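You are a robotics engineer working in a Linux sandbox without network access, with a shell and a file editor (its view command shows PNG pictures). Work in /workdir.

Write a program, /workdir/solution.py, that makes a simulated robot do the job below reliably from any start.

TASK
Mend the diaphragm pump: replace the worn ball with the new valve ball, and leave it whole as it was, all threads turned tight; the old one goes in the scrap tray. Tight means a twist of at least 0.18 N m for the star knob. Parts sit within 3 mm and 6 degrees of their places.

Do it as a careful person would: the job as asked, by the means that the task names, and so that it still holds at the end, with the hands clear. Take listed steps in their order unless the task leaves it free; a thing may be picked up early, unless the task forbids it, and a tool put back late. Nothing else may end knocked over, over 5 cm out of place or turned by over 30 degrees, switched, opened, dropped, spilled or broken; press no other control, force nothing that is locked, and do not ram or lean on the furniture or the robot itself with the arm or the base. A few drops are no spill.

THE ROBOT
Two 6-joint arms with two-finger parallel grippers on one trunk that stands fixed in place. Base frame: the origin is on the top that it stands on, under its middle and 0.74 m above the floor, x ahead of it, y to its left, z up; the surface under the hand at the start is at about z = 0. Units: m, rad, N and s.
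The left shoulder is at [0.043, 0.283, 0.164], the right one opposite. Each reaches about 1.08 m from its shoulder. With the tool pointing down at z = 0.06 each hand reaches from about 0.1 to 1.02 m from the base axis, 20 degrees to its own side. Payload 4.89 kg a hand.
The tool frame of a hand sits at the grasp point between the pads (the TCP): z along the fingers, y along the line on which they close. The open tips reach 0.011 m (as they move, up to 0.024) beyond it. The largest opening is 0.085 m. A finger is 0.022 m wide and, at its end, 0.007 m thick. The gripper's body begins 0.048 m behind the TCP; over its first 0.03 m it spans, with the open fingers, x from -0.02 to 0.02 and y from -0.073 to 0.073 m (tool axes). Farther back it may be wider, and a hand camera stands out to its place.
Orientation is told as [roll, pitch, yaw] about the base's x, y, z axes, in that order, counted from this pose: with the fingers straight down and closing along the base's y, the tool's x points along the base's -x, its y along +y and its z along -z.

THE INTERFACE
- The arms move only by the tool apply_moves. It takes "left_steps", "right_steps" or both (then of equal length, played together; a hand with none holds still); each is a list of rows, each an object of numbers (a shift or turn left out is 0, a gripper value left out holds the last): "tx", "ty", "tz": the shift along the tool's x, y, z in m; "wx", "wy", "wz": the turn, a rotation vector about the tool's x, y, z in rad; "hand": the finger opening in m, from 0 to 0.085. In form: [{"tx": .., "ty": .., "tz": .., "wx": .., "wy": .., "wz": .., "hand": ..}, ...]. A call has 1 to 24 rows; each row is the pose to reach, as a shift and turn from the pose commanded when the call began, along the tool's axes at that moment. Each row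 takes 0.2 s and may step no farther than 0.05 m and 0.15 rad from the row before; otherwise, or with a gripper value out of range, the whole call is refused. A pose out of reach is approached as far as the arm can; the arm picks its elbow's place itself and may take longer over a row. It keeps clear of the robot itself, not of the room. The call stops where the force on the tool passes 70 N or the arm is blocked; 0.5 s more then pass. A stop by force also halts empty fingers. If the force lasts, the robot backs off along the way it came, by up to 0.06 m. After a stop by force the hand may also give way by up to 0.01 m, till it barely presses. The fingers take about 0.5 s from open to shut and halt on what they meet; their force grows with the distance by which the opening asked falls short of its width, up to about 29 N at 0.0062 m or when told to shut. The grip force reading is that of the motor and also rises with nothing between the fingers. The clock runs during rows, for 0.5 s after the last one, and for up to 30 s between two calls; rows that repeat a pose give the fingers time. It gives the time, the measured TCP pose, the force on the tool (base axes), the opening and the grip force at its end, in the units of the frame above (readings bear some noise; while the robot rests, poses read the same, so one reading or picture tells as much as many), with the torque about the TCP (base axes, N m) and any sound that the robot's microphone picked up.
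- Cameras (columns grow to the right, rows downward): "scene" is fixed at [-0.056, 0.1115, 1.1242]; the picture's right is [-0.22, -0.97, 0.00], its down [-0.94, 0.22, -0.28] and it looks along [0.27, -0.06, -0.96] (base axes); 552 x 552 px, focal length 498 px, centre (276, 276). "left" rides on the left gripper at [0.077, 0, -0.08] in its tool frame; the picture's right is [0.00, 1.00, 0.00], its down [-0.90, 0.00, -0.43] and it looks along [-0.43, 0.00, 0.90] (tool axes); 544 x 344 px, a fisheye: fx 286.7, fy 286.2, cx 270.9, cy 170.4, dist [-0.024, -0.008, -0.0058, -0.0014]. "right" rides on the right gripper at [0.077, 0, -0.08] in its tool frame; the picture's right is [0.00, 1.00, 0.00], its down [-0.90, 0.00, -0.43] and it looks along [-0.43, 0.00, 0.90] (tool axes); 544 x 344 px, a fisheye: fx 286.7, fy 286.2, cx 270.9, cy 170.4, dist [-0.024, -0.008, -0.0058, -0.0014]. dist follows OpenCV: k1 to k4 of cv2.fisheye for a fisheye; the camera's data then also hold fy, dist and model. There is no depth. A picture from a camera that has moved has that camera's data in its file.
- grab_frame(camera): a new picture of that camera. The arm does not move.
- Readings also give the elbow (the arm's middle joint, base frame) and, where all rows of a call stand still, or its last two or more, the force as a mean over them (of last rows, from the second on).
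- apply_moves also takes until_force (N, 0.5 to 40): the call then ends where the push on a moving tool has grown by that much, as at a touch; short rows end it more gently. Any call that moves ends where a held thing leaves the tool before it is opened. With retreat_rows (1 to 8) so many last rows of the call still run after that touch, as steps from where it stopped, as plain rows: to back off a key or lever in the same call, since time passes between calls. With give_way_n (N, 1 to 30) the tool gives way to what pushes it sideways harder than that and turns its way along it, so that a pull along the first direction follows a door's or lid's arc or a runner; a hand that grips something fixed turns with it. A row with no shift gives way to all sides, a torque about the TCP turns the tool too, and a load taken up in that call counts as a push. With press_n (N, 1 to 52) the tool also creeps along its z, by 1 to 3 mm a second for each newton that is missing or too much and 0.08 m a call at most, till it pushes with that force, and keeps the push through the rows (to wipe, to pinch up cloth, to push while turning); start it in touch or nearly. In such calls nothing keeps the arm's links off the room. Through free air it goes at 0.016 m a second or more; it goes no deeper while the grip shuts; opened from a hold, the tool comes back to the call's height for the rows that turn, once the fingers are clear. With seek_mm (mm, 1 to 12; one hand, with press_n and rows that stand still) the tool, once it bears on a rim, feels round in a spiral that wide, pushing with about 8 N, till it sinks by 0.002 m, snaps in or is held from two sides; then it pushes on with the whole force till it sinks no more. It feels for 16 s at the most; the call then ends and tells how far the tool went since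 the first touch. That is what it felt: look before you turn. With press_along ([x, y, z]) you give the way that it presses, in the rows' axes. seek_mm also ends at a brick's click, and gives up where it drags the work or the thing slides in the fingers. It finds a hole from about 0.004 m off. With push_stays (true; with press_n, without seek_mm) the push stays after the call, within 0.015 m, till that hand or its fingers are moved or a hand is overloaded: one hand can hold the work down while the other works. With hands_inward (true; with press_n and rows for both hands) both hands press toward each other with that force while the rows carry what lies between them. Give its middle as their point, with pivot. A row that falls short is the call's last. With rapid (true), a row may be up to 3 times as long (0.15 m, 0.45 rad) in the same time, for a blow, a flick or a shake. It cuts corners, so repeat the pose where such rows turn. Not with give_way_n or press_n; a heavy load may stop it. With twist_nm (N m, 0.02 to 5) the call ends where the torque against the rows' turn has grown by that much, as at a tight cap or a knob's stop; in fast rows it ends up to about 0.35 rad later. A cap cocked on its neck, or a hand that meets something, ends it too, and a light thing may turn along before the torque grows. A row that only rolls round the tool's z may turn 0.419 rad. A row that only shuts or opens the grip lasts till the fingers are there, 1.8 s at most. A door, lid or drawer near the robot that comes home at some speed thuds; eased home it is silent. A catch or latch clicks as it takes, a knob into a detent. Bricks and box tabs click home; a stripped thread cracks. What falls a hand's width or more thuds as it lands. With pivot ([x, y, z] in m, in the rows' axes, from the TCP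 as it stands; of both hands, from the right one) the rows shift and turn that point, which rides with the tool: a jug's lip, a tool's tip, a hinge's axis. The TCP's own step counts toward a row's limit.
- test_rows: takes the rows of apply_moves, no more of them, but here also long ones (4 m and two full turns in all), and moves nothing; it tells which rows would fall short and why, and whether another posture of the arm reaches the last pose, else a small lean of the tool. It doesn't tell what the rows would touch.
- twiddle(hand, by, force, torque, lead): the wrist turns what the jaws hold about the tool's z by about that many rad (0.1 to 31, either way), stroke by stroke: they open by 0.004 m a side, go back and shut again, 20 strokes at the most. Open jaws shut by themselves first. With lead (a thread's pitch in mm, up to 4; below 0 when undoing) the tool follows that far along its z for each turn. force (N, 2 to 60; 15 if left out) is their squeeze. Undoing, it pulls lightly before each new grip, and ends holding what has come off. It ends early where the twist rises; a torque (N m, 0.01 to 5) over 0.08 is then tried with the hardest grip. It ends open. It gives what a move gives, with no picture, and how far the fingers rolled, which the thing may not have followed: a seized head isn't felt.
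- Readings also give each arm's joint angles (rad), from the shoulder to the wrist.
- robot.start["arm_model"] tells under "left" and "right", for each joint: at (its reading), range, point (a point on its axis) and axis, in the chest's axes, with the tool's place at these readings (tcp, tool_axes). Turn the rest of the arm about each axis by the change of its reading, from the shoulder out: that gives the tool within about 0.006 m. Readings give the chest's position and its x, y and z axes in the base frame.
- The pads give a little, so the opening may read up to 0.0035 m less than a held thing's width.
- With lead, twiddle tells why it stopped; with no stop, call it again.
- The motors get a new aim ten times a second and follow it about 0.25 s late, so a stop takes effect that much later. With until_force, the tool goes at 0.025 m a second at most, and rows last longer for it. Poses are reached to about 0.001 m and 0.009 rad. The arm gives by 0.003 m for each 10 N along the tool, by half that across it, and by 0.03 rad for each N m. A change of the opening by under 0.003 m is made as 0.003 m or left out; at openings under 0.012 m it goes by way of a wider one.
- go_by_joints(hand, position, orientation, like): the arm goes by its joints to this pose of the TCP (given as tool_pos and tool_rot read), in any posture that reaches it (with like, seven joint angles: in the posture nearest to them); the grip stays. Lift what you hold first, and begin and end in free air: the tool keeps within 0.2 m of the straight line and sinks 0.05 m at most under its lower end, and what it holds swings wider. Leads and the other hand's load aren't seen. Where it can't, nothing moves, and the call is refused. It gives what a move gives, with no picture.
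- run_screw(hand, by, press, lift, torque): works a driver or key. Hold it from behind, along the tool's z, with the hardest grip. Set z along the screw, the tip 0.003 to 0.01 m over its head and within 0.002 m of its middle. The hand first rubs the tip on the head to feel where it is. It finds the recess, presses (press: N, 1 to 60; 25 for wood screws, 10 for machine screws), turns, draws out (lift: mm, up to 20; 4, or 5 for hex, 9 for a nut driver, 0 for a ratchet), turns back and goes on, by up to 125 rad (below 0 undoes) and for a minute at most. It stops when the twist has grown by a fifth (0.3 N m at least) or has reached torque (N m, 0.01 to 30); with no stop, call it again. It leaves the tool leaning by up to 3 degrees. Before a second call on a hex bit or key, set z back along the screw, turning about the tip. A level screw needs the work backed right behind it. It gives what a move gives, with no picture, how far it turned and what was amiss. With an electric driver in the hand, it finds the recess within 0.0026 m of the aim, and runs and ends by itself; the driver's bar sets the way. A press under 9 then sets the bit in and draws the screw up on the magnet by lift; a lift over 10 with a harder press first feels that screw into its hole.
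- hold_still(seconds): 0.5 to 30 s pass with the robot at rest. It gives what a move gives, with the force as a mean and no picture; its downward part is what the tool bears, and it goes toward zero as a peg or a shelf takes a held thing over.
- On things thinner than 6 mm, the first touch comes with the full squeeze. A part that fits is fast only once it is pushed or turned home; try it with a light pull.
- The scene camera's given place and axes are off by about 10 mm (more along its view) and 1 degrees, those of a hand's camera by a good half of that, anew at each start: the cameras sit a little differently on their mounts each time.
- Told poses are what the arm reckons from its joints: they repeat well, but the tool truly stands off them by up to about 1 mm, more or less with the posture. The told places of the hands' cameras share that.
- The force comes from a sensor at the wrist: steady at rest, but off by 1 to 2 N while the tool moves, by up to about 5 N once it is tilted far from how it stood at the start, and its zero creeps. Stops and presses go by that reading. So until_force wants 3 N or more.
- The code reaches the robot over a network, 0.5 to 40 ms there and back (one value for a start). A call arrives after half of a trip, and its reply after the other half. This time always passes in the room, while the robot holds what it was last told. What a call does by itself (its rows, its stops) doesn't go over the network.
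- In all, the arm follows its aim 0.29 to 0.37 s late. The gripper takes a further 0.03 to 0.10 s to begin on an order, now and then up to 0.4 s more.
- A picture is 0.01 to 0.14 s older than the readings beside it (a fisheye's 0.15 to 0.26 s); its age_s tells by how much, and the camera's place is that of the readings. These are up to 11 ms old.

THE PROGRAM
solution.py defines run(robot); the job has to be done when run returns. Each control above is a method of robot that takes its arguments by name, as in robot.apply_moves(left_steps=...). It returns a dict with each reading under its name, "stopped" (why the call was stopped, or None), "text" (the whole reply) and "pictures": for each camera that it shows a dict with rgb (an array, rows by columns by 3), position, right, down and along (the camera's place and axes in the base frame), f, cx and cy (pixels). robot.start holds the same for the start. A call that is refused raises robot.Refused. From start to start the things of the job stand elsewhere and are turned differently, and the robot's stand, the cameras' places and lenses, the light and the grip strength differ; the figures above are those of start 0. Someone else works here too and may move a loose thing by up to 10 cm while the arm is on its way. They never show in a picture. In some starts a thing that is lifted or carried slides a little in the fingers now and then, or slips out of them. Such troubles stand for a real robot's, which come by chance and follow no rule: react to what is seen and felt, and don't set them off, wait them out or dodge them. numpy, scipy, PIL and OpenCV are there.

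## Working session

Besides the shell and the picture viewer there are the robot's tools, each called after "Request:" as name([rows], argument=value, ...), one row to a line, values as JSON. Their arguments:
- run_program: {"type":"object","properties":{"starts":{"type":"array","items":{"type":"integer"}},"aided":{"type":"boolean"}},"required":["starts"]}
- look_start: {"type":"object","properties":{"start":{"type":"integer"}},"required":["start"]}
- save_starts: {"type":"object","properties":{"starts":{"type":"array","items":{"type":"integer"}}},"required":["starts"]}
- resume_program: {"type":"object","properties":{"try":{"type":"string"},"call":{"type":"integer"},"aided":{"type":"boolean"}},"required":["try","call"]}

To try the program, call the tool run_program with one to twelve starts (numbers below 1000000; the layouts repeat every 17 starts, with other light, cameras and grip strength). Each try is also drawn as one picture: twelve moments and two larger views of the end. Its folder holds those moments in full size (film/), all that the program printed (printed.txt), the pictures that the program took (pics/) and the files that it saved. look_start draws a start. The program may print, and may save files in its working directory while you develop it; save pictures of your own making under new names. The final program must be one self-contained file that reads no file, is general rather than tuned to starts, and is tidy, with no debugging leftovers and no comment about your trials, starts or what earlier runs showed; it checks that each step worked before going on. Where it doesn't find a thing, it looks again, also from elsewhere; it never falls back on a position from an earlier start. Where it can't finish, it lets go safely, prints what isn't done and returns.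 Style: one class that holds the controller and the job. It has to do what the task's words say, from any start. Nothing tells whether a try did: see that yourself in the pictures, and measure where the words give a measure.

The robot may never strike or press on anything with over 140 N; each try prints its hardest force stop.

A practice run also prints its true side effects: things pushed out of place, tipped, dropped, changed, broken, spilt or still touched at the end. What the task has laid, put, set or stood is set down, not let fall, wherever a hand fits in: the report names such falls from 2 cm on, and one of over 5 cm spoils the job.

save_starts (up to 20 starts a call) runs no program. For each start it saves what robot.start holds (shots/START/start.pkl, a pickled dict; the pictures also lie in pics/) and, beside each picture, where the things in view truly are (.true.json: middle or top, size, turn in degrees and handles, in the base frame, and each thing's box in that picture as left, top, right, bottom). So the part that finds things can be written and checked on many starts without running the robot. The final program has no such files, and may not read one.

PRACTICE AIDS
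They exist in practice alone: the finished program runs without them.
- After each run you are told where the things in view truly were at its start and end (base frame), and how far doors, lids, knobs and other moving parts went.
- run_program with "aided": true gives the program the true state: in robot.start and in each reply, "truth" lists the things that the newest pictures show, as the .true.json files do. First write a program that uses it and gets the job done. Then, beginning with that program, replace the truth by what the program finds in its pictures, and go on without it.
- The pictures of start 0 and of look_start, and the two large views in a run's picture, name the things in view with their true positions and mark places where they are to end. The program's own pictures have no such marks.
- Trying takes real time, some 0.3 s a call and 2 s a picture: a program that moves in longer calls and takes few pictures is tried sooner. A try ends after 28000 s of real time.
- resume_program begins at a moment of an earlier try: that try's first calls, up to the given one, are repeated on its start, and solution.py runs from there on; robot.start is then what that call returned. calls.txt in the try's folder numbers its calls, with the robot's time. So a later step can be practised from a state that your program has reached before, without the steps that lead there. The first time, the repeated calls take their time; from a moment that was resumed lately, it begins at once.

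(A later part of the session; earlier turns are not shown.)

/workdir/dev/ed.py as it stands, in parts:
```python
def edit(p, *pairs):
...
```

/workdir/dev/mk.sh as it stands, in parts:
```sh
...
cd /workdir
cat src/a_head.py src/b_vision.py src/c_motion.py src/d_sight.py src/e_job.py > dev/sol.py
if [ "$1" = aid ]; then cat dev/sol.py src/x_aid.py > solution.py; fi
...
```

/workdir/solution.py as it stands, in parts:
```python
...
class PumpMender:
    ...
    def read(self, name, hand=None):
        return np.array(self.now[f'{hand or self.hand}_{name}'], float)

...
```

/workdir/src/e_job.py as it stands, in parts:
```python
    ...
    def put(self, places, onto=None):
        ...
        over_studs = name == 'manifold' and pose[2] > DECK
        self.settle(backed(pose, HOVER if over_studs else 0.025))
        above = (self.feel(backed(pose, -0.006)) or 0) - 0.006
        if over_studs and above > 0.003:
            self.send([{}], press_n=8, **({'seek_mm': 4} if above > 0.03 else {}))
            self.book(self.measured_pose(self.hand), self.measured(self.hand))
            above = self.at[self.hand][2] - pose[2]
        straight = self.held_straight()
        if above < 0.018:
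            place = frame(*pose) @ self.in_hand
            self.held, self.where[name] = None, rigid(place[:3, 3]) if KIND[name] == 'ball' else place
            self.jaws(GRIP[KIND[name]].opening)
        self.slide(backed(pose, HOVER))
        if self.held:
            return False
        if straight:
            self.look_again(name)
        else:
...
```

```bash
cd /workdir; cat > /tmp/e.py <<'E'
from ed import edit
edit('src/e_job.py',
("        if above < 0.018:\n","        if above < 0.018 or name == 'manifold' and not straight:      # held askew, it may hang far lower\n"))
E
cd dev; PYTHONPATH=.:$PYTHONPATH python3 /tmp/e.py; cd ..; sh dev/mk.sh final; python3 -c "import solution"; awk 'length>120' solution.py; python3 -m pyflakes solution.py 2>/dev/null; diff dev/final_v8.py solution.py
```

```text
15c15
< SIDE = {'left': 1, 'right': -1}
---
> SIDE, OTHER = {'left': 1, 'right': -1}, {'left': 'right', 'right': 'left'}
36c36
< PLATE, TRAY_FLOOR, REST_TOP = 0.01, 0.004, 0.012
---
> PLATE, TRAY_FLOOR, REST_FLOOR = 0.01, 0.004, 0.0075
40c40
<         'leaflet': 'leaflet', 'stand': 'stand', 'wall': 'wall', 'room for the manifold': 'manifold'}
---
>         'leaflet': 'leaflet', 'stand': 'stand', 'wall': 'wall', 'guard': 'hand', 'room for the manifold': 'manifold'}
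147c147
<     'rest': [box(0.022, 0.075, 0, REST_TOP)],
---
>     'rest': [box(0.022, 0.075, 0, 0.012)],
154a155,156
>     'hand': [box(0.011, 0.052, -0.011, 0.02), box(0.02, 0.075, 0.02, 0.08), drum(0.045, 0.08, 0.25, count=8),
>              box(0.03, 0.025, 0.07, 0.12, x=-0.073)],
196a199,202
> def cell_of(points, size=MAP):
>     return np.round(points / CELL + size // 2).astype(np.int32)
> 
> 
201,202c207
<         cells = carry(place, block)[:, 1::-1] / CELL + size // 2
<         cv2.fillConvexPoly(marks, cv2.convexHull(np.round(cells).astype(np.int32)), 1)
---
>         cv2.fillConvexPoly(marks, cv2.convexHull(cell_of(carry(place, block)[:, 1::-1], size)), 1)
350d354
<         self.trail = []                                              # the poses from which it has set out so far
352c356,357
<         self.held = None                                             # the name of what it holds
---
>         self.trail = {hand: [] for hand in SIDE}                     # the poses from which a hand has set out so far
>         self.held = None                                             # the name of what the working hand holds
617c622
<                 self.trail.append(self.at[self.hand])
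---
>                 self.trail[self.hand].append(self.at[self.hand])
626c631
<         earlier = iter(self.trail[::-1])
---
>         earlier = iter(self.trail[self.hand][::-1])
630c635,638
<         self.trail = []
---
>         self.trail[self.hand] = []
> 
>     def use(self, hand, guarded=False):
>         """Make this hand the working one, and take the pump to be where its arm reckons it.
632,633c640,641
<     def use(self, hand):
<         """Make this hand the working one, and take the pump to be where its arm reckons it."""
---
>         The other hand goes aside, or else stays where it is as a guard.
>         """
635c643,647
<             self.withdraw()
---
>             if guarded:
>                 self.where['guard'] = self.aim[self.hand]
>             else:
>                 self.withdraw()
>                 self.where.pop('guard', None)
639a652,660
>     def relieve_guard(self):
>         """Take the guard off. A part that has fallen against it is nudged inward and let down gently."""
>         if 'guard' in self.where and not self.held:
>             self.use(OTHER[self.hand])
>             if self.fallen:
>                 post, outward = self.at[self.hand], np.r_[self.brink()[:3, 0], 0, 0]
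>                 self.feel(post - 0.025 * outward, force=8, step=0.003)
>                 self.slide(post + 0.04 * outward, 0.003)
> 
790a812,818
>     def brink(self):
>         """The bench's edge before the pump's free flank, with x outward; None if no falling part would get so far."""
>         pump = self.where['pump']
>         outward = pump @ frame(yaw=np.pi * (pump[:3, 0] @ pump[:3, 3] < 0))
>         places = (outward @ frame(x) for x in np.arange(0.15, 0.3, CELL))
>         return next((place for place in places if not self.bench[tuple(cell_of(place[:2, 3]))]), None)
> 
842c870
<         for other, level in ('pump', PLATE), ('tray', TRAY_FLOOR), ('rest', REST_TOP):
---
>         for other, level in ('pump', PLATE), ('tray', TRAY_FLOOR), ('rest', REST_FLOOR):
977a1006
>         self.relieve_guard()
1136c1165
<                 yield cost + 0.003 * rank + 0.03 * end_for_end, np.array([x, y, z, yaw, tilt])
---
>                 yield cost + 0.003 * rank + 0.08 * end_for_end, np.array([x, y, z, yaw, tilt])
1199a1229,1241
>     def post_guard(self, name, bound_for, worker):
>         """Where the manifold is to be carried near the bench's edge, stand the spare hand there to stop a tumble."""
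>         brink, place = self.brink(), self.where[name]
>         if name != 'manifold' or brink is None or not upright(place) or (np.linalg.inv(brink) @ place)[0, 3] > -0.07:
>             self.relieve_guard()
>         elif 'guard' not in self.where:
>             midway = (np.linalg.inv(brink) @ (place + bound_for) / 2)[1, 3]
>             post = pose_of(brink @ frame(-0.005, np.clip(midway, -0.04, 0.04), 0.025, np.pi, -0.6))
>             pose = self.hover(name, lambda: [(0, post)], [OTHER[worker]])
>             if pose is not None:
>                 self.jaws(0.085)
>                 self.use(worker, guarded=self.lower_round(pose, deeper=False))
> 
1201a1244,1245
>         hands = self.hands_for(self.where[name], bound_for)
>         self.post_guard(name, bound_for, hands[0])
1203c1247
<             pose = self.hover(name, lambda: self.take_poses(name, need), self.hands_for(self.where[name], bound_for))
---
>             pose = self.hover(name, lambda: self.take_poses(name, need), hands)
1256c1300
<         if above < 0.018:
---
>         if above < 0.018 or name == 'manifold' and not straight:      # held askew, it may hang far lower
1395a1440,1451
>     def shelter_ball(self):
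>         """One try at moving the new ball toward its rest, if it lies between the pump and a near edge of the bench."""
>         brink, ball, shelter = self.brink(), self.where['new ball'], self.where.get('rest', self.where['tray'])
>         if not self.held:
>             if brink is None or np.abs(np.linalg.inv(brink) @ ball)[:2, 3].max() > 0.2:
>                 return True
>             if not self.take('new ball', shelter):
>                 return False
>             self.bare |= cv2.dilate(footprint('ball', ball, MAP), None, iterations=5) & self.bench
>         self.set_aside(shelter)
>         return not self.held
> 
1397,1398c1453
<         """Find all things, and keep the knobs off the best place for the manifold."""
<         self.persist(self.survey)
---
>         """Keep the knobs off the best place for the manifold."""
1477a1533
>         self.relieve_guard()
1481c1537,1539
<         steps = [('find the things', self.keep_room),
---
>         steps = [('find the things', self.survey),
>                  ('keep the new ball from harm', self.shelter_ball),
>                  ('find room for the manifold', self.keep_room),
```

```bash
cd /workdir; cp solution.py dev/final_v9.py; rm -rf src_v9; cp -r src src_v9; md5sum solution.py; python3 -c "print([s for s in range(252,300) if s%17 in (3,8,11,14,15)])"
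```

```text
cff997e8ea92b2e5b424b0e117f68d2b  solution.py
[252, 253, 258, 263, 266, 269, 270, 275, 280, 283, 286, 287, 292, 297]
```

Request:
run_program(starts=[252,253,258,263,266,269,270,275,280,283,286,287])

```text
start 252: the program ran to its end; ended at 908 s after 647 calls; force stops 0; side effects: none; picture: runs/050_start252/film.png
truly, at the start (base frame, m): valve ball middle [0.287, -0.052, 0.013], turned -60.0 degrees; outlet manifold middle [0.135, -0.05, 0.149], turned 90.0 degrees; star knob middle [0.135, -0.147, 0.167], turned 90.0 degrees; star knob middle [0.135, 0.049, 0.167], turned 90.0 degrees; scrap tray top [0.04, 0.21, 0.004], turned 90.0 degrees
truly, at the end (base frame, m): outlet manifold middle [0.135, -0.051, 0.149], turned 90.0 degrees; star knob middle [0.134, -0.148, 0.167], turned 149.0 degrees; star knob middle [0.136, 0.048, 0.167], turned -2.0 degrees; worn ball middle [0.04, 0.206, 0.017], turned 44.0 degrees; scrap tray top [0.04, 0.21, 0.004], turned 90.0 degrees
The pump is mended.

start 253: the program ran to its end; ended at 910 s after 640 calls; force stops 0; side effects: none; picture: runs/050_start253/film.png
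truly, at the start (base frame, m): valve ball middle [0.257, -0.148, 0.013], turned -97.0 degrees; outlet manifold middle [0.135, -0.05, 0.149], turned 90.0 degrees; star knob middle [0.135, -0.147, 0.167], turned 90.0 degrees; star knob middle [0.135, 0.049, 0.167], turned 90.0 degrees; scrap tray top [0.04, 0.21, 0.004], turned 90.0 degrees
truly, at the end (base frame, m): outlet manifold middle [0.135, -0.05, 0.149], turned 90.0 degrees; star knob middle [0.135, -0.149, 0.167], turned -107.0 degrees; star knob middle [0.136, 0.048, 0.167], turned 3.0 degrees; worn ball middle [0.041, 0.213, 0.017], turned 29.0 degrees; scrap tray top [0.04, 0.21, 0.004], turned 90.0 degrees
The pump is mended.

start 258: the program ran to its end; ended at 1103 s after 767 calls; force stops 0; side effects: none; picture: runs/050_start258/film.png
truly, at the start (base frame, m): valve ball middle [0.277, -0.048, 0.013], turned 137.0 degrees; outlet manifold middle [0.135, -0.05, 0.149], turned 90.0 degrees; star knob middle [0.135, -0.147, 0.167], turned 90.0 degrees; star knob middle [0.135, 0.049, 0.167], turned 90.0 degrees; scrap tray top [0.04, 0.21, 0.004], turned 90.0 degrees
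truly, at the end (base frame, m): outlet manifold middle [0.135, -0.05, 0.149], turned 90.0 degrees; star knob middle [0.135, -0.149, 0.167], turned -68.0 degrees; star knob middle [0.135, 0.049, 0.167], turned 81.0 degrees; worn ball middle [0.038, 0.21, 0.017], turned 29.0 degrees; scrap tray top [0.04, 0.21, 0.004], turned 90.0 degrees
the first knob slipped out
The pump is mended.

start 263: the program ran to its end; ended at 993 s after 704 calls; force stops 0; side effects: none; picture: runs/050_start263/film.png
truly, at the start (base frame, m): valve ball middle [0.253, 0.045, 0.013], turned 154.0 degrees; outlet manifold middle [0.135, -0.05, 0.149], turned 90.0 degrees; star knob middle [0.135, -0.147, 0.167], turned 90.0 degrees; star knob middle [0.135, 0.049, 0.167], turned 90.0 degrees; scrap tray top [0.04, 0.21, 0.004], turned 90.0 degrees
truly, at the end (base frame, m): outlet manifold middle [0.135, -0.05, 0.149], turned 90.0 degrees; star knob middle [0.135, -0.147, 0.167], turned 107.0 degrees; star knob middle [0.136, 0.048, 0.167], turned 1.0 degrees; worn ball middle [0.04, 0.207, 0.017], turned 45.0 degrees; scrap tray top [0.04, 0.21, 0.004], turned 90.0 degrees
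The pump is mended.

start 266: the program ran to its end; ended at 948 s after 659 calls; force stops 0; side effects: none; picture: runs/050_start266/film.png
truly, at the start (base frame, m): valve ball middle [0.228, 0.175, 0.013], turned 155.0 degrees; outlet manifold middle [0.135, -0.05, 0.149], turned 90.0 degrees; star knob middle [0.135, -0.147, 0.167], turned 90.0 degrees; star knob middle [0.135, 0.049, 0.167], turned 90.0 degrees; scrap tray top [0.04, 0.21, 0.004], turned 90.0 degrees
truly, at the end (base frame, m): outlet manifold middle [0.135, -0.05, 0.149], turned 90.0 degrees; star knob middle [0.135, -0.149, 0.167], turned -103.0 degrees; star knob middle [0.136, 0.048, 0.167], turned -12.0 degrees; worn ball middle [0.039, 0.213, 0.017], turned 30.0 degrees; scrap tray top [0.04, 0.21, 0.004], turned 90.0 degrees
the manifold slipped out
The pump is mended.

start 269: the program ran to its end; ended at 934 s after 655 calls; force stops 0; side effects: none; picture: runs/050_start269/film.png
truly, at the start (base frame, m): valve ball middle [0.287, -0.052, 0.013], turned -60.0 degrees; outlet manifold middle [0.135, -0.05, 0.149], turned 90.0 degrees; star knob middle [0.135, -0.147, 0.167], turned 90.0 degrees; star knob middle [0.135, 0.049, 0.167], turned 90.0 degrees; scrap tray top [0.04, 0.21, 0.004], turned 90.0 degrees
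truly, at the end (base frame, m): outlet manifold middle [0.135, -0.05, 0.149], turned 90.0 degrees; star knob middle [0.134, -0.148, 0.167], turned 179.0 degrees; star knob middle [0.136, 0.048, 0.167], turned 4.0 degrees; worn ball middle [0.042, 0.213, 0.017], turned 31.0 degrees; scrap tray top [0.04, 0.21, 0.004], turned 90.0 degrees
The pump is mended.

start 270: the program ran to its end; ended at 930 s after 641 calls; force stops 0; side effects: none; picture: runs/050_start270/film.png
truly, at the start (base frame, m): valve ball middle [0.257, -0.148, 0.013], turned -97.0 degrees; outlet manifold middle [0.135, -0.05, 0.149], turned 90.0 degrees; star knob middle [0.135, -0.147, 0.167], turned 90.0 degrees; star knob middle [0.135, 0.049, 0.167], turned 90.0 degrees; scrap tray top [0.04, 0.21, 0.004], turned 90.0 degrees
truly, at the end (base frame, m): outlet manifold middle [0.135, -0.05, 0.149], turned 90.0 degrees; star knob middle [0.134, -0.148, 0.167], turned 173.0 degrees; star knob middle [0.136, 0.048, 0.167], turned 1.0 degrees; worn ball middle [0.039, 0.208, 0.017], turned 134.0 degrees; scrap tray top [0.04, 0.21, 0.004], turned 90.0 degrees
The pump is mended.

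start 275: the program ran to its end; ended at 1121 s after 732 calls; force stops 0; side effects: none; picture: runs/050_start275/film.png
truly, at the start (base frame, m): valve ball middle [0.277, -0.048, 0.013], turned 137.0 degrees; outlet manifold middle [0.135, -0.05, 0.149], turned 90.0 degrees; star knob middle [0.135, -0.147, 0.167], turned 90.0 degrees; star knob middle [0.135, 0.049, 0.167], turned 90.0 degrees; scrap tray top [0.04, 0.21, 0.004], turned 90.0 degrees
truly, at the end (base frame, m): outlet manifold middle [0.135, -0.05, 0.149], turned 90.0 degrees; star knob middle [0.136, -0.148, 0.167], turned -13.0 degrees; star knob middle [0.136, 0.048, 0.167], turned -2.0 degrees; worn ball middle [0.038, 0.206, 0.017], turned 30.0 degrees; scrap tray top [0.04, 0.21, 0.004], turned 90.0 degrees
The pump is mended.

start 280: the program ran to its end; ended at 1005 s after 675 calls; force stops 0; side effects: none; picture: runs/050_start280/film.png
truly, at the start (base frame, m): valve ball middle [0.253, 0.045, 0.013], turned 155.0 degrees; outlet manifold middle [0.135, -0.05, 0.149], turned 90.0 degrees; star knob middle [0.135, -0.147, 0.167], turned 90.0 degrees; star knob middle [0.135, 0.049, 0.167], turned 90.0 degrees; scrap tray top [0.04, 0.21, 0.004], turned 90.0 degrees
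truly, at the end (base frame, m): outlet manifold middle [0.135, -0.049, 0.149], turned 90.0 degrees; star knob middle [0.136, -0.148, 0.167], turned 6.0 degrees; star knob middle [0.136, 0.048, 0.167], turned -1.0 degrees; worn ball middle [0.04, 0.213, 0.017], turned 30.0 degrees; scrap tray top [0.04, 0.21, 0.004], turned 90.0 degrees
the second knob slipped out
The pump is mended.

start 283: the program ran to its end; ended at 871 s after 623 calls; force stops 0; side effects: none; picture: runs/050_start283/film.png
truly, at the start (base frame, m): valve ball middle [0.228, 0.175, 0.013], turned 155.0 degrees; outlet manifold middle [0.135, -0.05, 0.149], turned 90.0 degrees; star knob middle [0.135, -0.147, 0.167], turned 90.0 degrees; star knob middle [0.135, 0.049, 0.167], turned 90.0 degrees; scrap tray top [0.04, 0.21, 0.004], turned 90.0 degrees
truly, at the end (base frame, m): outlet manifold middle [0.134, -0.05, 0.149], turned 90.0 degrees; star knob middle [0.135, -0.149, 0.167], turned -104.0 degrees; star knob middle [0.136, 0.048, 0.167], turned 0.0 degrees; worn ball middle [0.042, 0.214, 0.017], turned 31.0 degrees; scrap tray top [0.04, 0.21, 0.004], turned 90.0 degrees
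The pump is mended.

start 286: the program ran to its end; ended at 933 s after 642 calls; force stops 0; side effects: none; picture: runs/050_start286/film.png
truly, at the start (base frame, m): valve ball middle [0.288, -0.052, 0.013], turned -60.0 degrees; outlet manifold middle [0.135, -0.05, 0.149], turned 90.0 degrees; star knob middle [0.135, -0.147, 0.167], turned 90.0 degrees; star knob middle [0.135, 0.049, 0.167], turned 90.0 degrees; scrap tray top [0.04, 0.21, 0.004], turned 90.0 degrees
truly, at the end (base frame, m): outlet manifold middle [0.135, -0.05, 0.149], turned 90.0 degrees; star knob middle [0.135, -0.147, 0.167], turned 58.0 degrees; star knob middle [0.136, 0.048, 0.167], turned -3.0 degrees; worn ball middle [0.041, 0.213, 0.017], turned 30.0 degrees; scrap tray top [0.04, 0.21, 0.004], turned 90.0 degrees
The pump is mended.

start 287: the program ran to its end; ended at 1672 s after 1041 calls; force stops 0; side effects: none; picture: runs/050_start287/film.png
truly, at the start (base frame, m): valve ball middle [0.257, -0.148, 0.013], turned -97.0 degrees; outlet manifold middle [0.135, -0.05, 0.149], turned 90.0 degrees; star knob middle [0.135, -0.147, 0.167], turned 90.0 degrees; star knob middle [0.135, 0.049, 0.167], turned 90.0 degrees; scrap tray top [0.04, 0.21, 0.004], turned 90.0 degrees
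truly, at the end (base frame, m): outlet manifold middle [0.135, -0.05, 0.149], turned 90.0 degrees; star knob middle [0.134, -0.148, 0.167], turned 150.0 degrees; star knob middle [0.136, 0.048, 0.167], turned -14.0 degrees; worn ball middle [0.04, 0.207, 0.017], turned 45.0 degrees; scrap tray top [0.04, 0.21, 0.004], turned 90.0 degrees
the first knob slipped out
the second knob slipped out
the second knob slipped out
the second knob slipped out
the second knob slipped out
The pump is mended.
```

```bash
cd /workdir && md5sum solution.py dev/final_v9.py && wc -l solution.py && python3 -c "import ast;ast.parse(open('solution.py').read());print('ok')"
```

```text
cff997e8ea92b2e5b424b0e117f68d2b  solution.py
cff997e8ea92b2e5b424b0e117f68d2b  dev/final_v9.py
1562 solution.py
ok
```

Request:
run_program(starts=[288,289,290,291,292,293,294,295,296,297,298,299], aided=false)

```text
start 288: the program ran to its end; ended at 788 s after 583 calls; force stops 0; side effects: none; picture: runs/051_start288/film.png
truly, at the start (base frame, m): valve ball middle [0.279, 0.015, 0.013], turned -169.0 degrees; outlet manifold middle [0.165, 0.05, 0.149], turned -90.0 degrees; star knob middle [0.165, 0.147, 0.167], turned -90.0 degrees; star knob middle [0.165, -0.049, 0.167], turned -90.0 degrees; scrap tray top [0.26, -0.21, 0.004], turned -90.0 degrees; leaflet middle [0.454, -0.016, 0.133], turned -99.0 degrees
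truly, at the end (base frame, m): outlet manifold middle [0.165, 0.051, 0.149], turned -90.0 degrees; star knob middle [0.165, 0.149, 0.167], turned 111.0 degrees; star knob middle [0.165, -0.047, 0.167], turned 114.0 degrees; worn ball middle [0.26, -0.208, 0.017], turned -90.0 degrees; scrap tray top [0.26, -0.21, 0.004], turned -90.0 degrees
The pump is mended.

start 289: the program ran to its end; ended at 1008 s after 730 calls; force stops 0; side effects: none; picture: runs/051_start289/film.png
truly, at the start (base frame, m): valve ball middle [0.023, -0.101, 0.013], turned 16.0 degrees; outlet manifold middle [0.165, 0.05, 0.149], turned -90.0 degrees; star knob middle [0.165, 0.147, 0.167], turned -90.0 degrees; star knob middle [0.165, -0.049, 0.167], turned -90.0 degrees; scrap tray top [0.26, -0.21, 0.004], turned -90.0 degrees; leaflet middle [0.478, -0.053, 0.133], turned -97.0 degrees
truly, at the end (base frame, m): outlet manifold middle [0.165, 0.05, 0.149], turned -90.0 degrees; star knob middle [0.165, 0.147, 0.167], turned -134.0 degrees; star knob middle [0.164, -0.048, 0.167], turned 142.0 degrees; worn ball middle [0.26, -0.211, 0.017], turned -90.0 degrees; scrap tray top [0.26, -0.21, 0.004], turned -90.0 degrees
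the second knob slipped out
the manifold slipped out
the second knob slipped out
The pump is mended.

start 290: the program ran to its end; ended at 830 s after 606 calls; force stops 0; side effects: none; picture: runs/051_start290/film.png
truly, at the start (base frame, m): valve ball middle [0.255, 0.09, 0.013], turned -129.0 degrees; outlet manifold middle [0.165, 0.05, 0.149], turned -90.0 degrees; star knob middle [0.165, 0.147, 0.167], turned -90.0 degrees; star knob middle [0.165, -0.049, 0.167], turned -90.0 degrees; scrap tray top [0.26, -0.21, 0.004], turned -90.0 degrees; leaflet middle [0.402, 0.121, 0.133], turned -92.0 degrees
truly, at the end (base frame, m): outlet manifold middle [0.165, 0.05, 0.149], turned -90.0 degrees; star knob middle [0.165, 0.149, 0.167], turned 106.0 degrees; star knob middle [0.164, -0.048, 0.167], turned 156.0 degrees; worn ball middle [0.26, -0.212, 0.017], turned -90.0 degrees; scrap tray top [0.26, -0.21, 0.004], turned -90.0 degrees
The pump is mended.

start 291: the program ran to its end; ended at 785 s after 578 calls; force stops 0; side effects: none; picture: runs/051_start291/film.png
truly, at the start (base frame, m): valve ball middle [0.071, -0.13, 0.013], turned -61.0 degrees; outlet manifold middle [0.165, 0.05, 0.149], turned -90.0 degrees; star knob middle [0.165, 0.147, 0.167], turned -90.0 degrees; star knob middle [0.165, -0.049, 0.167], turned -90.0 degrees; scrap tray top [0.26, -0.21, 0.004], turned -90.0 degrees; leaflet middle [0.517, 0.139, 0.133], turned -83.0 degrees; valve seats carton middle [0.63, -0.48, 0.025], turned -93.0 degrees
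truly, at the end (base frame, m): outlet manifold middle [0.165, 0.05, 0.149], turned -90.0 degrees; star knob middle [0.165, 0.147, 0.167], turned -65.0 degrees; star knob middle [0.164, -0.048, 0.167], turned 177.0 degrees; worn ball middle [0.264, -0.212, 0.017], turned -91.0 degrees; scrap tray top [0.26, -0.21, 0.004], turned -90.0 degrees; leaflet middle [0.517, 0.139, 0.133], turned -83.0 degrees
The pump is mended.

start 292: the program ran to its end; ended at 909 s after 649 calls; force stops 0; side effects: none; picture: runs/051_start292/film.png
truly, at the start (base frame, m): valve ball middle [0.277, -0.048, 0.013], turned 137.0 degrees; outlet manifold middle [0.135, -0.05, 0.149], turned 90.0 degrees; star knob middle [0.135, -0.147, 0.167], turned 90.0 degrees; star knob middle [0.135, 0.049, 0.167], turned 90.0 degrees; scrap tray top [0.04, 0.21, 0.004], turned 90.0 degrees
truly, at the end (base frame, m): outlet manifold middle [0.135, -0.05, 0.149], turned 90.0 degrees; star knob middle [0.134, -0.148, 0.167], turned -176.0 degrees; star knob middle [0.136, 0.048, 0.167], turned 4.0 degrees; worn ball middle [0.04, 0.213, 0.017], turned 31.0 degrees; scrap tray top [0.04, 0.21, 0.004], turned 90.0 degrees
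The pump is mended.

start 293: the program ran to its end; ended at 846 s after 646 calls; force stops 1, the hardest at 70 N; side effects: none; picture: runs/051_start293/film.png
truly, at the start (base frame, m): valve ball middle [0.051, -0.067, 0.013], turned -44.0 degrees; outlet manifold middle [0.165, 0.05, 0.149], turned -90.0 degrees; star knob middle [0.165, 0.147, 0.167], turned -90.0 degrees; star knob middle [0.165, -0.049, 0.167], turned -90.0 degrees; scrap tray top [0.227, -0.18, 0.004], turned 93.0 degrees; leaflet middle [0.487, -0.021, 0.133], turned -79.0 degrees
truly, at the end (base frame, m): outlet manifold middle [0.165, 0.05, 0.149], turned -90.0 degrees; star knob middle [0.165, 0.149, 0.167], turned 113.0 degrees; star knob middle [0.166, -0.048, 0.167], turned -26.0 degrees; worn ball middle [0.228, -0.183, 0.017], turned -87.0 degrees; scrap tray top [0.227, -0.18, 0.004], turned 93.0 degrees
the manifold slipped out
The pump is mended.

start 294: the program ran to its end; ended at 768 s after 592 calls; force stops 0; side effects: none; picture: runs/051_start294/film.png
truly, at the start (base frame, m): valve ball middle [0.04, 0.095, 0.013], turned -82.0 degrees; outlet manifold middle [0.165, 0.05, 0.149], turned -90.0 degrees; star knob middle [0.165, 0.147, 0.167], turned -90.0 degrees; star knob middle [0.165, -0.049, 0.167], turned -90.0 degrees; scrap tray top [0.26, -0.21, 0.004], turned -90.0 degrees; diaphragms carton middle [0.63, 0.58, 0.025], turned -85.0 degrees; leaflet middle [0.523, 0.042, 0.133], turned -79.0 degrees
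truly, at the end (base frame, m): outlet manifold middle [0.165, 0.05, 0.149], turned -90.0 degrees; star knob middle [0.165, 0.149, 0.167], turned 106.0 degrees; star knob middle [0.164, -0.048, 0.167], turned -180.0 degrees; worn ball middle [0.264, -0.212, 0.017], turned -90.0 degrees; scrap tray top [0.26, -0.21, 0.004], turned -90.0 degrees
The pump is mended.

start 295: the program ran to its end; ended at 820 s after 579 calls; force stops 0; side effects: none; picture: runs/051_start295/film.png
truly, at the start (base frame, m): valve ball middle [0.047, -0.181, 0.013], turned 46.0 degrees; outlet manifold middle [0.165, 0.05, 0.149], turned -90.0 degrees; star knob middle [0.165, 0.147, 0.167], turned -90.0 degrees; star knob middle [0.165, -0.049, 0.167], turned -90.0 degrees; scrap tray top [0.26, -0.21, 0.004], turned -90.0 degrees; leaflet middle [0.522, 0.187, 0.133], turned -90.0 degrees
truly, at the end (base frame, m): outlet manifold middle [0.165, 0.049, 0.149], turned -90.0 degrees; star knob middle [0.166, 0.148, 0.167], turned 27.0 degrees; star knob middle [0.164, -0.048, 0.167], turned 178.0 degrees; worn ball middle [0.259, -0.212, 0.017], turned -91.0 degrees; scrap tray top [0.26, -0.21, 0.004], turned -90.0 degrees; leaflet middle [0.522, 0.187, 0.133], turned -90.0 degrees
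The pump is mended.

start 296: the program ran to its end; ended at 822 s after 617 calls; force stops 0; side effects: none; picture: runs/051_start296/film.png
truly, at the start (base frame, m): valve ball middle [0.254, -0.1, 0.013], turned 118.0 degrees; outlet manifold middle [0.165, 0.05, 0.149], turned -90.0 degrees; star knob middle [0.165, 0.147, 0.167], turned -90.0 degrees; star knob middle [0.165, -0.049, 0.167], turned -90.0 degrees; scrap tray top [0.26, -0.21, 0.004], turned -90.0 degrees; leaflet middle [0.522, -0.026, 0.133], turned -76.0 degrees
truly, at the end (base frame, m): outlet manifold middle [0.165, 0.05, 0.149], turned -90.0 degrees; star knob middle [0.165, 0.147, 0.167], turned -100.0 degrees; star knob middle [0.164, -0.048, 0.167], turned 144.0 degrees; worn ball middle [0.259, -0.211, 0.017], turned -91.0 degrees; scrap tray top [0.26, -0.21, 0.004], turned -90.0 degrees
The pump is mended.

start 297: the program ran to its end; ended at 928 s after 638 calls; force stops 0; side effects: none; picture: runs/051_start297/film.png
truly, at the start (base frame, m): valve ball middle [0.253, 0.045, 0.013], turned 154.0 degrees; outlet manifold middle [0.135, -0.05, 0.149], turned 90.0 degrees; star knob middle [0.135, -0.147, 0.167], turned 90.0 degrees; star knob middle [0.135, 0.049, 0.167], turned 90.0 degrees; scrap tray top [0.04, 0.21, 0.004], turned 90.0 degrees
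truly, at the end (base frame, m): outlet manifold middle [0.135, -0.05, 0.149], turned 90.0 degrees; star knob middle [0.135, -0.149, 0.167], turned -114.0 degrees; star knob middle [0.136, 0.048, 0.167], turned 32.0 degrees; worn ball middle [0.039, 0.212, 0.017], turned 30.0 degrees; scrap tray top [0.04, 0.21, 0.004], turned 90.0 degrees
The pump is mended.

start 298: the program ran to its end; ended at 783 s after 584 calls; force stops 0; side effects: none; picture: runs/051_start298/film.png
truly, at the start (base frame, m): valve ball middle [0.337, 0.041, 0.013], turned -111.0 degrees; outlet manifold middle [0.165, 0.05, 0.149], turned -90.0 degrees; star knob middle [0.165, 0.147, 0.167], turned -90.0 degrees; star knob middle [0.165, -0.049, 0.167], turned -90.0 degrees; scrap tray top [0.26, -0.21, 0.004], turned -90.0 degrees; leaflet middle [0.49, 0.089, 0.133], turned -90.0 degrees; scrap tray middle [0.26, -0.21, 0.014], turned -90.0 degrees; valve seats carton middle [0.63, -0.48, 0.025], turned -93.0 degrees
truly, at the end (base frame, m): outlet manifold middle [0.165, 0.05, 0.149], turned -90.0 degrees; star knob middle [0.164, 0.147, 0.167], turned -141.0 degrees; star knob middle [0.164, -0.048, 0.167], turned -180.0 degrees; worn ball middle [0.259, -0.208, 0.017], turned -91.0 degrees; scrap tray top [0.26, -0.21, 0.004], turned -90.0 degrees
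The pump is mended.

start 299: the program ran to its end; ended at 780 s after 580 calls; force stops 0; side effects: none; picture: runs/051_start299/film.png
truly, at the start (base frame, m): valve ball middle [0.263, -0.064, 0.013], turned 123.0 degrees; outlet manifold middle [0.165, 0.05, 0.149], turned -90.0 degrees; star knob middle [0.165, 0.147, 0.167], turned -90.0 degrees; star knob middle [0.165, -0.049, 0.167], turned -90.0 degrees; scrap tray top [0.26, -0.21, 0.004], turned -90.0 degrees; leaflet middle [0.463, 0.108, 0.133], turned -107.0 degrees
truly, at the end (base frame, m): outlet manifold middle [0.165, 0.05, 0.149], turned -90.0 degrees; star knob middle [0.165, 0.149, 0.167], turned 113.0 degrees; star knob middle [0.166, -0.048, 0.167], turned -2.0 degrees; worn ball middle [0.26, -0.211, 0.017], turned -90.0 degrees; scrap tray top [0.26, -0.21, 0.004], turned -90.0 degrees
The pump is mended.
```

```bash
cd /workdir && ls runs/051_start293 && cat runs/051_start293/printed.txt && grep -n -i -E "stop|70" runs/051_start293/calls.txt | head -40; sed -n 1,5p runs/051_start293/calls.txt
```

```text
calls.txt
film
film.png
pics
printed.txt
solution.py
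the manifold slipped out
The pump is mended.
70:70 95.7 s test_rows
113:113 170.6 s apply_moves
170:170 251.3 s apply_moves
182:182 270.0 s apply_moves
183:183 270.9 s apply_moves
270:270 412.7 s grab_frame
305:305 470.4 s hold_still
306:306 470.4 s grab_frame
307:307 470.6 s test_rows
370:370 566.0 s test_rows
371:371 570.2 s apply_moves
470:470 668.3 s test_rows
509:509 708.5 s twiddle
570:570 766.5 s apply_moves
572:572 770.9 s apply_moves
1 0.1 s test_rows
2 2.7 s apply_moves
3 2.7 s test_rows
4 5.9 s apply_moves
5 6.9 s hold_still
```

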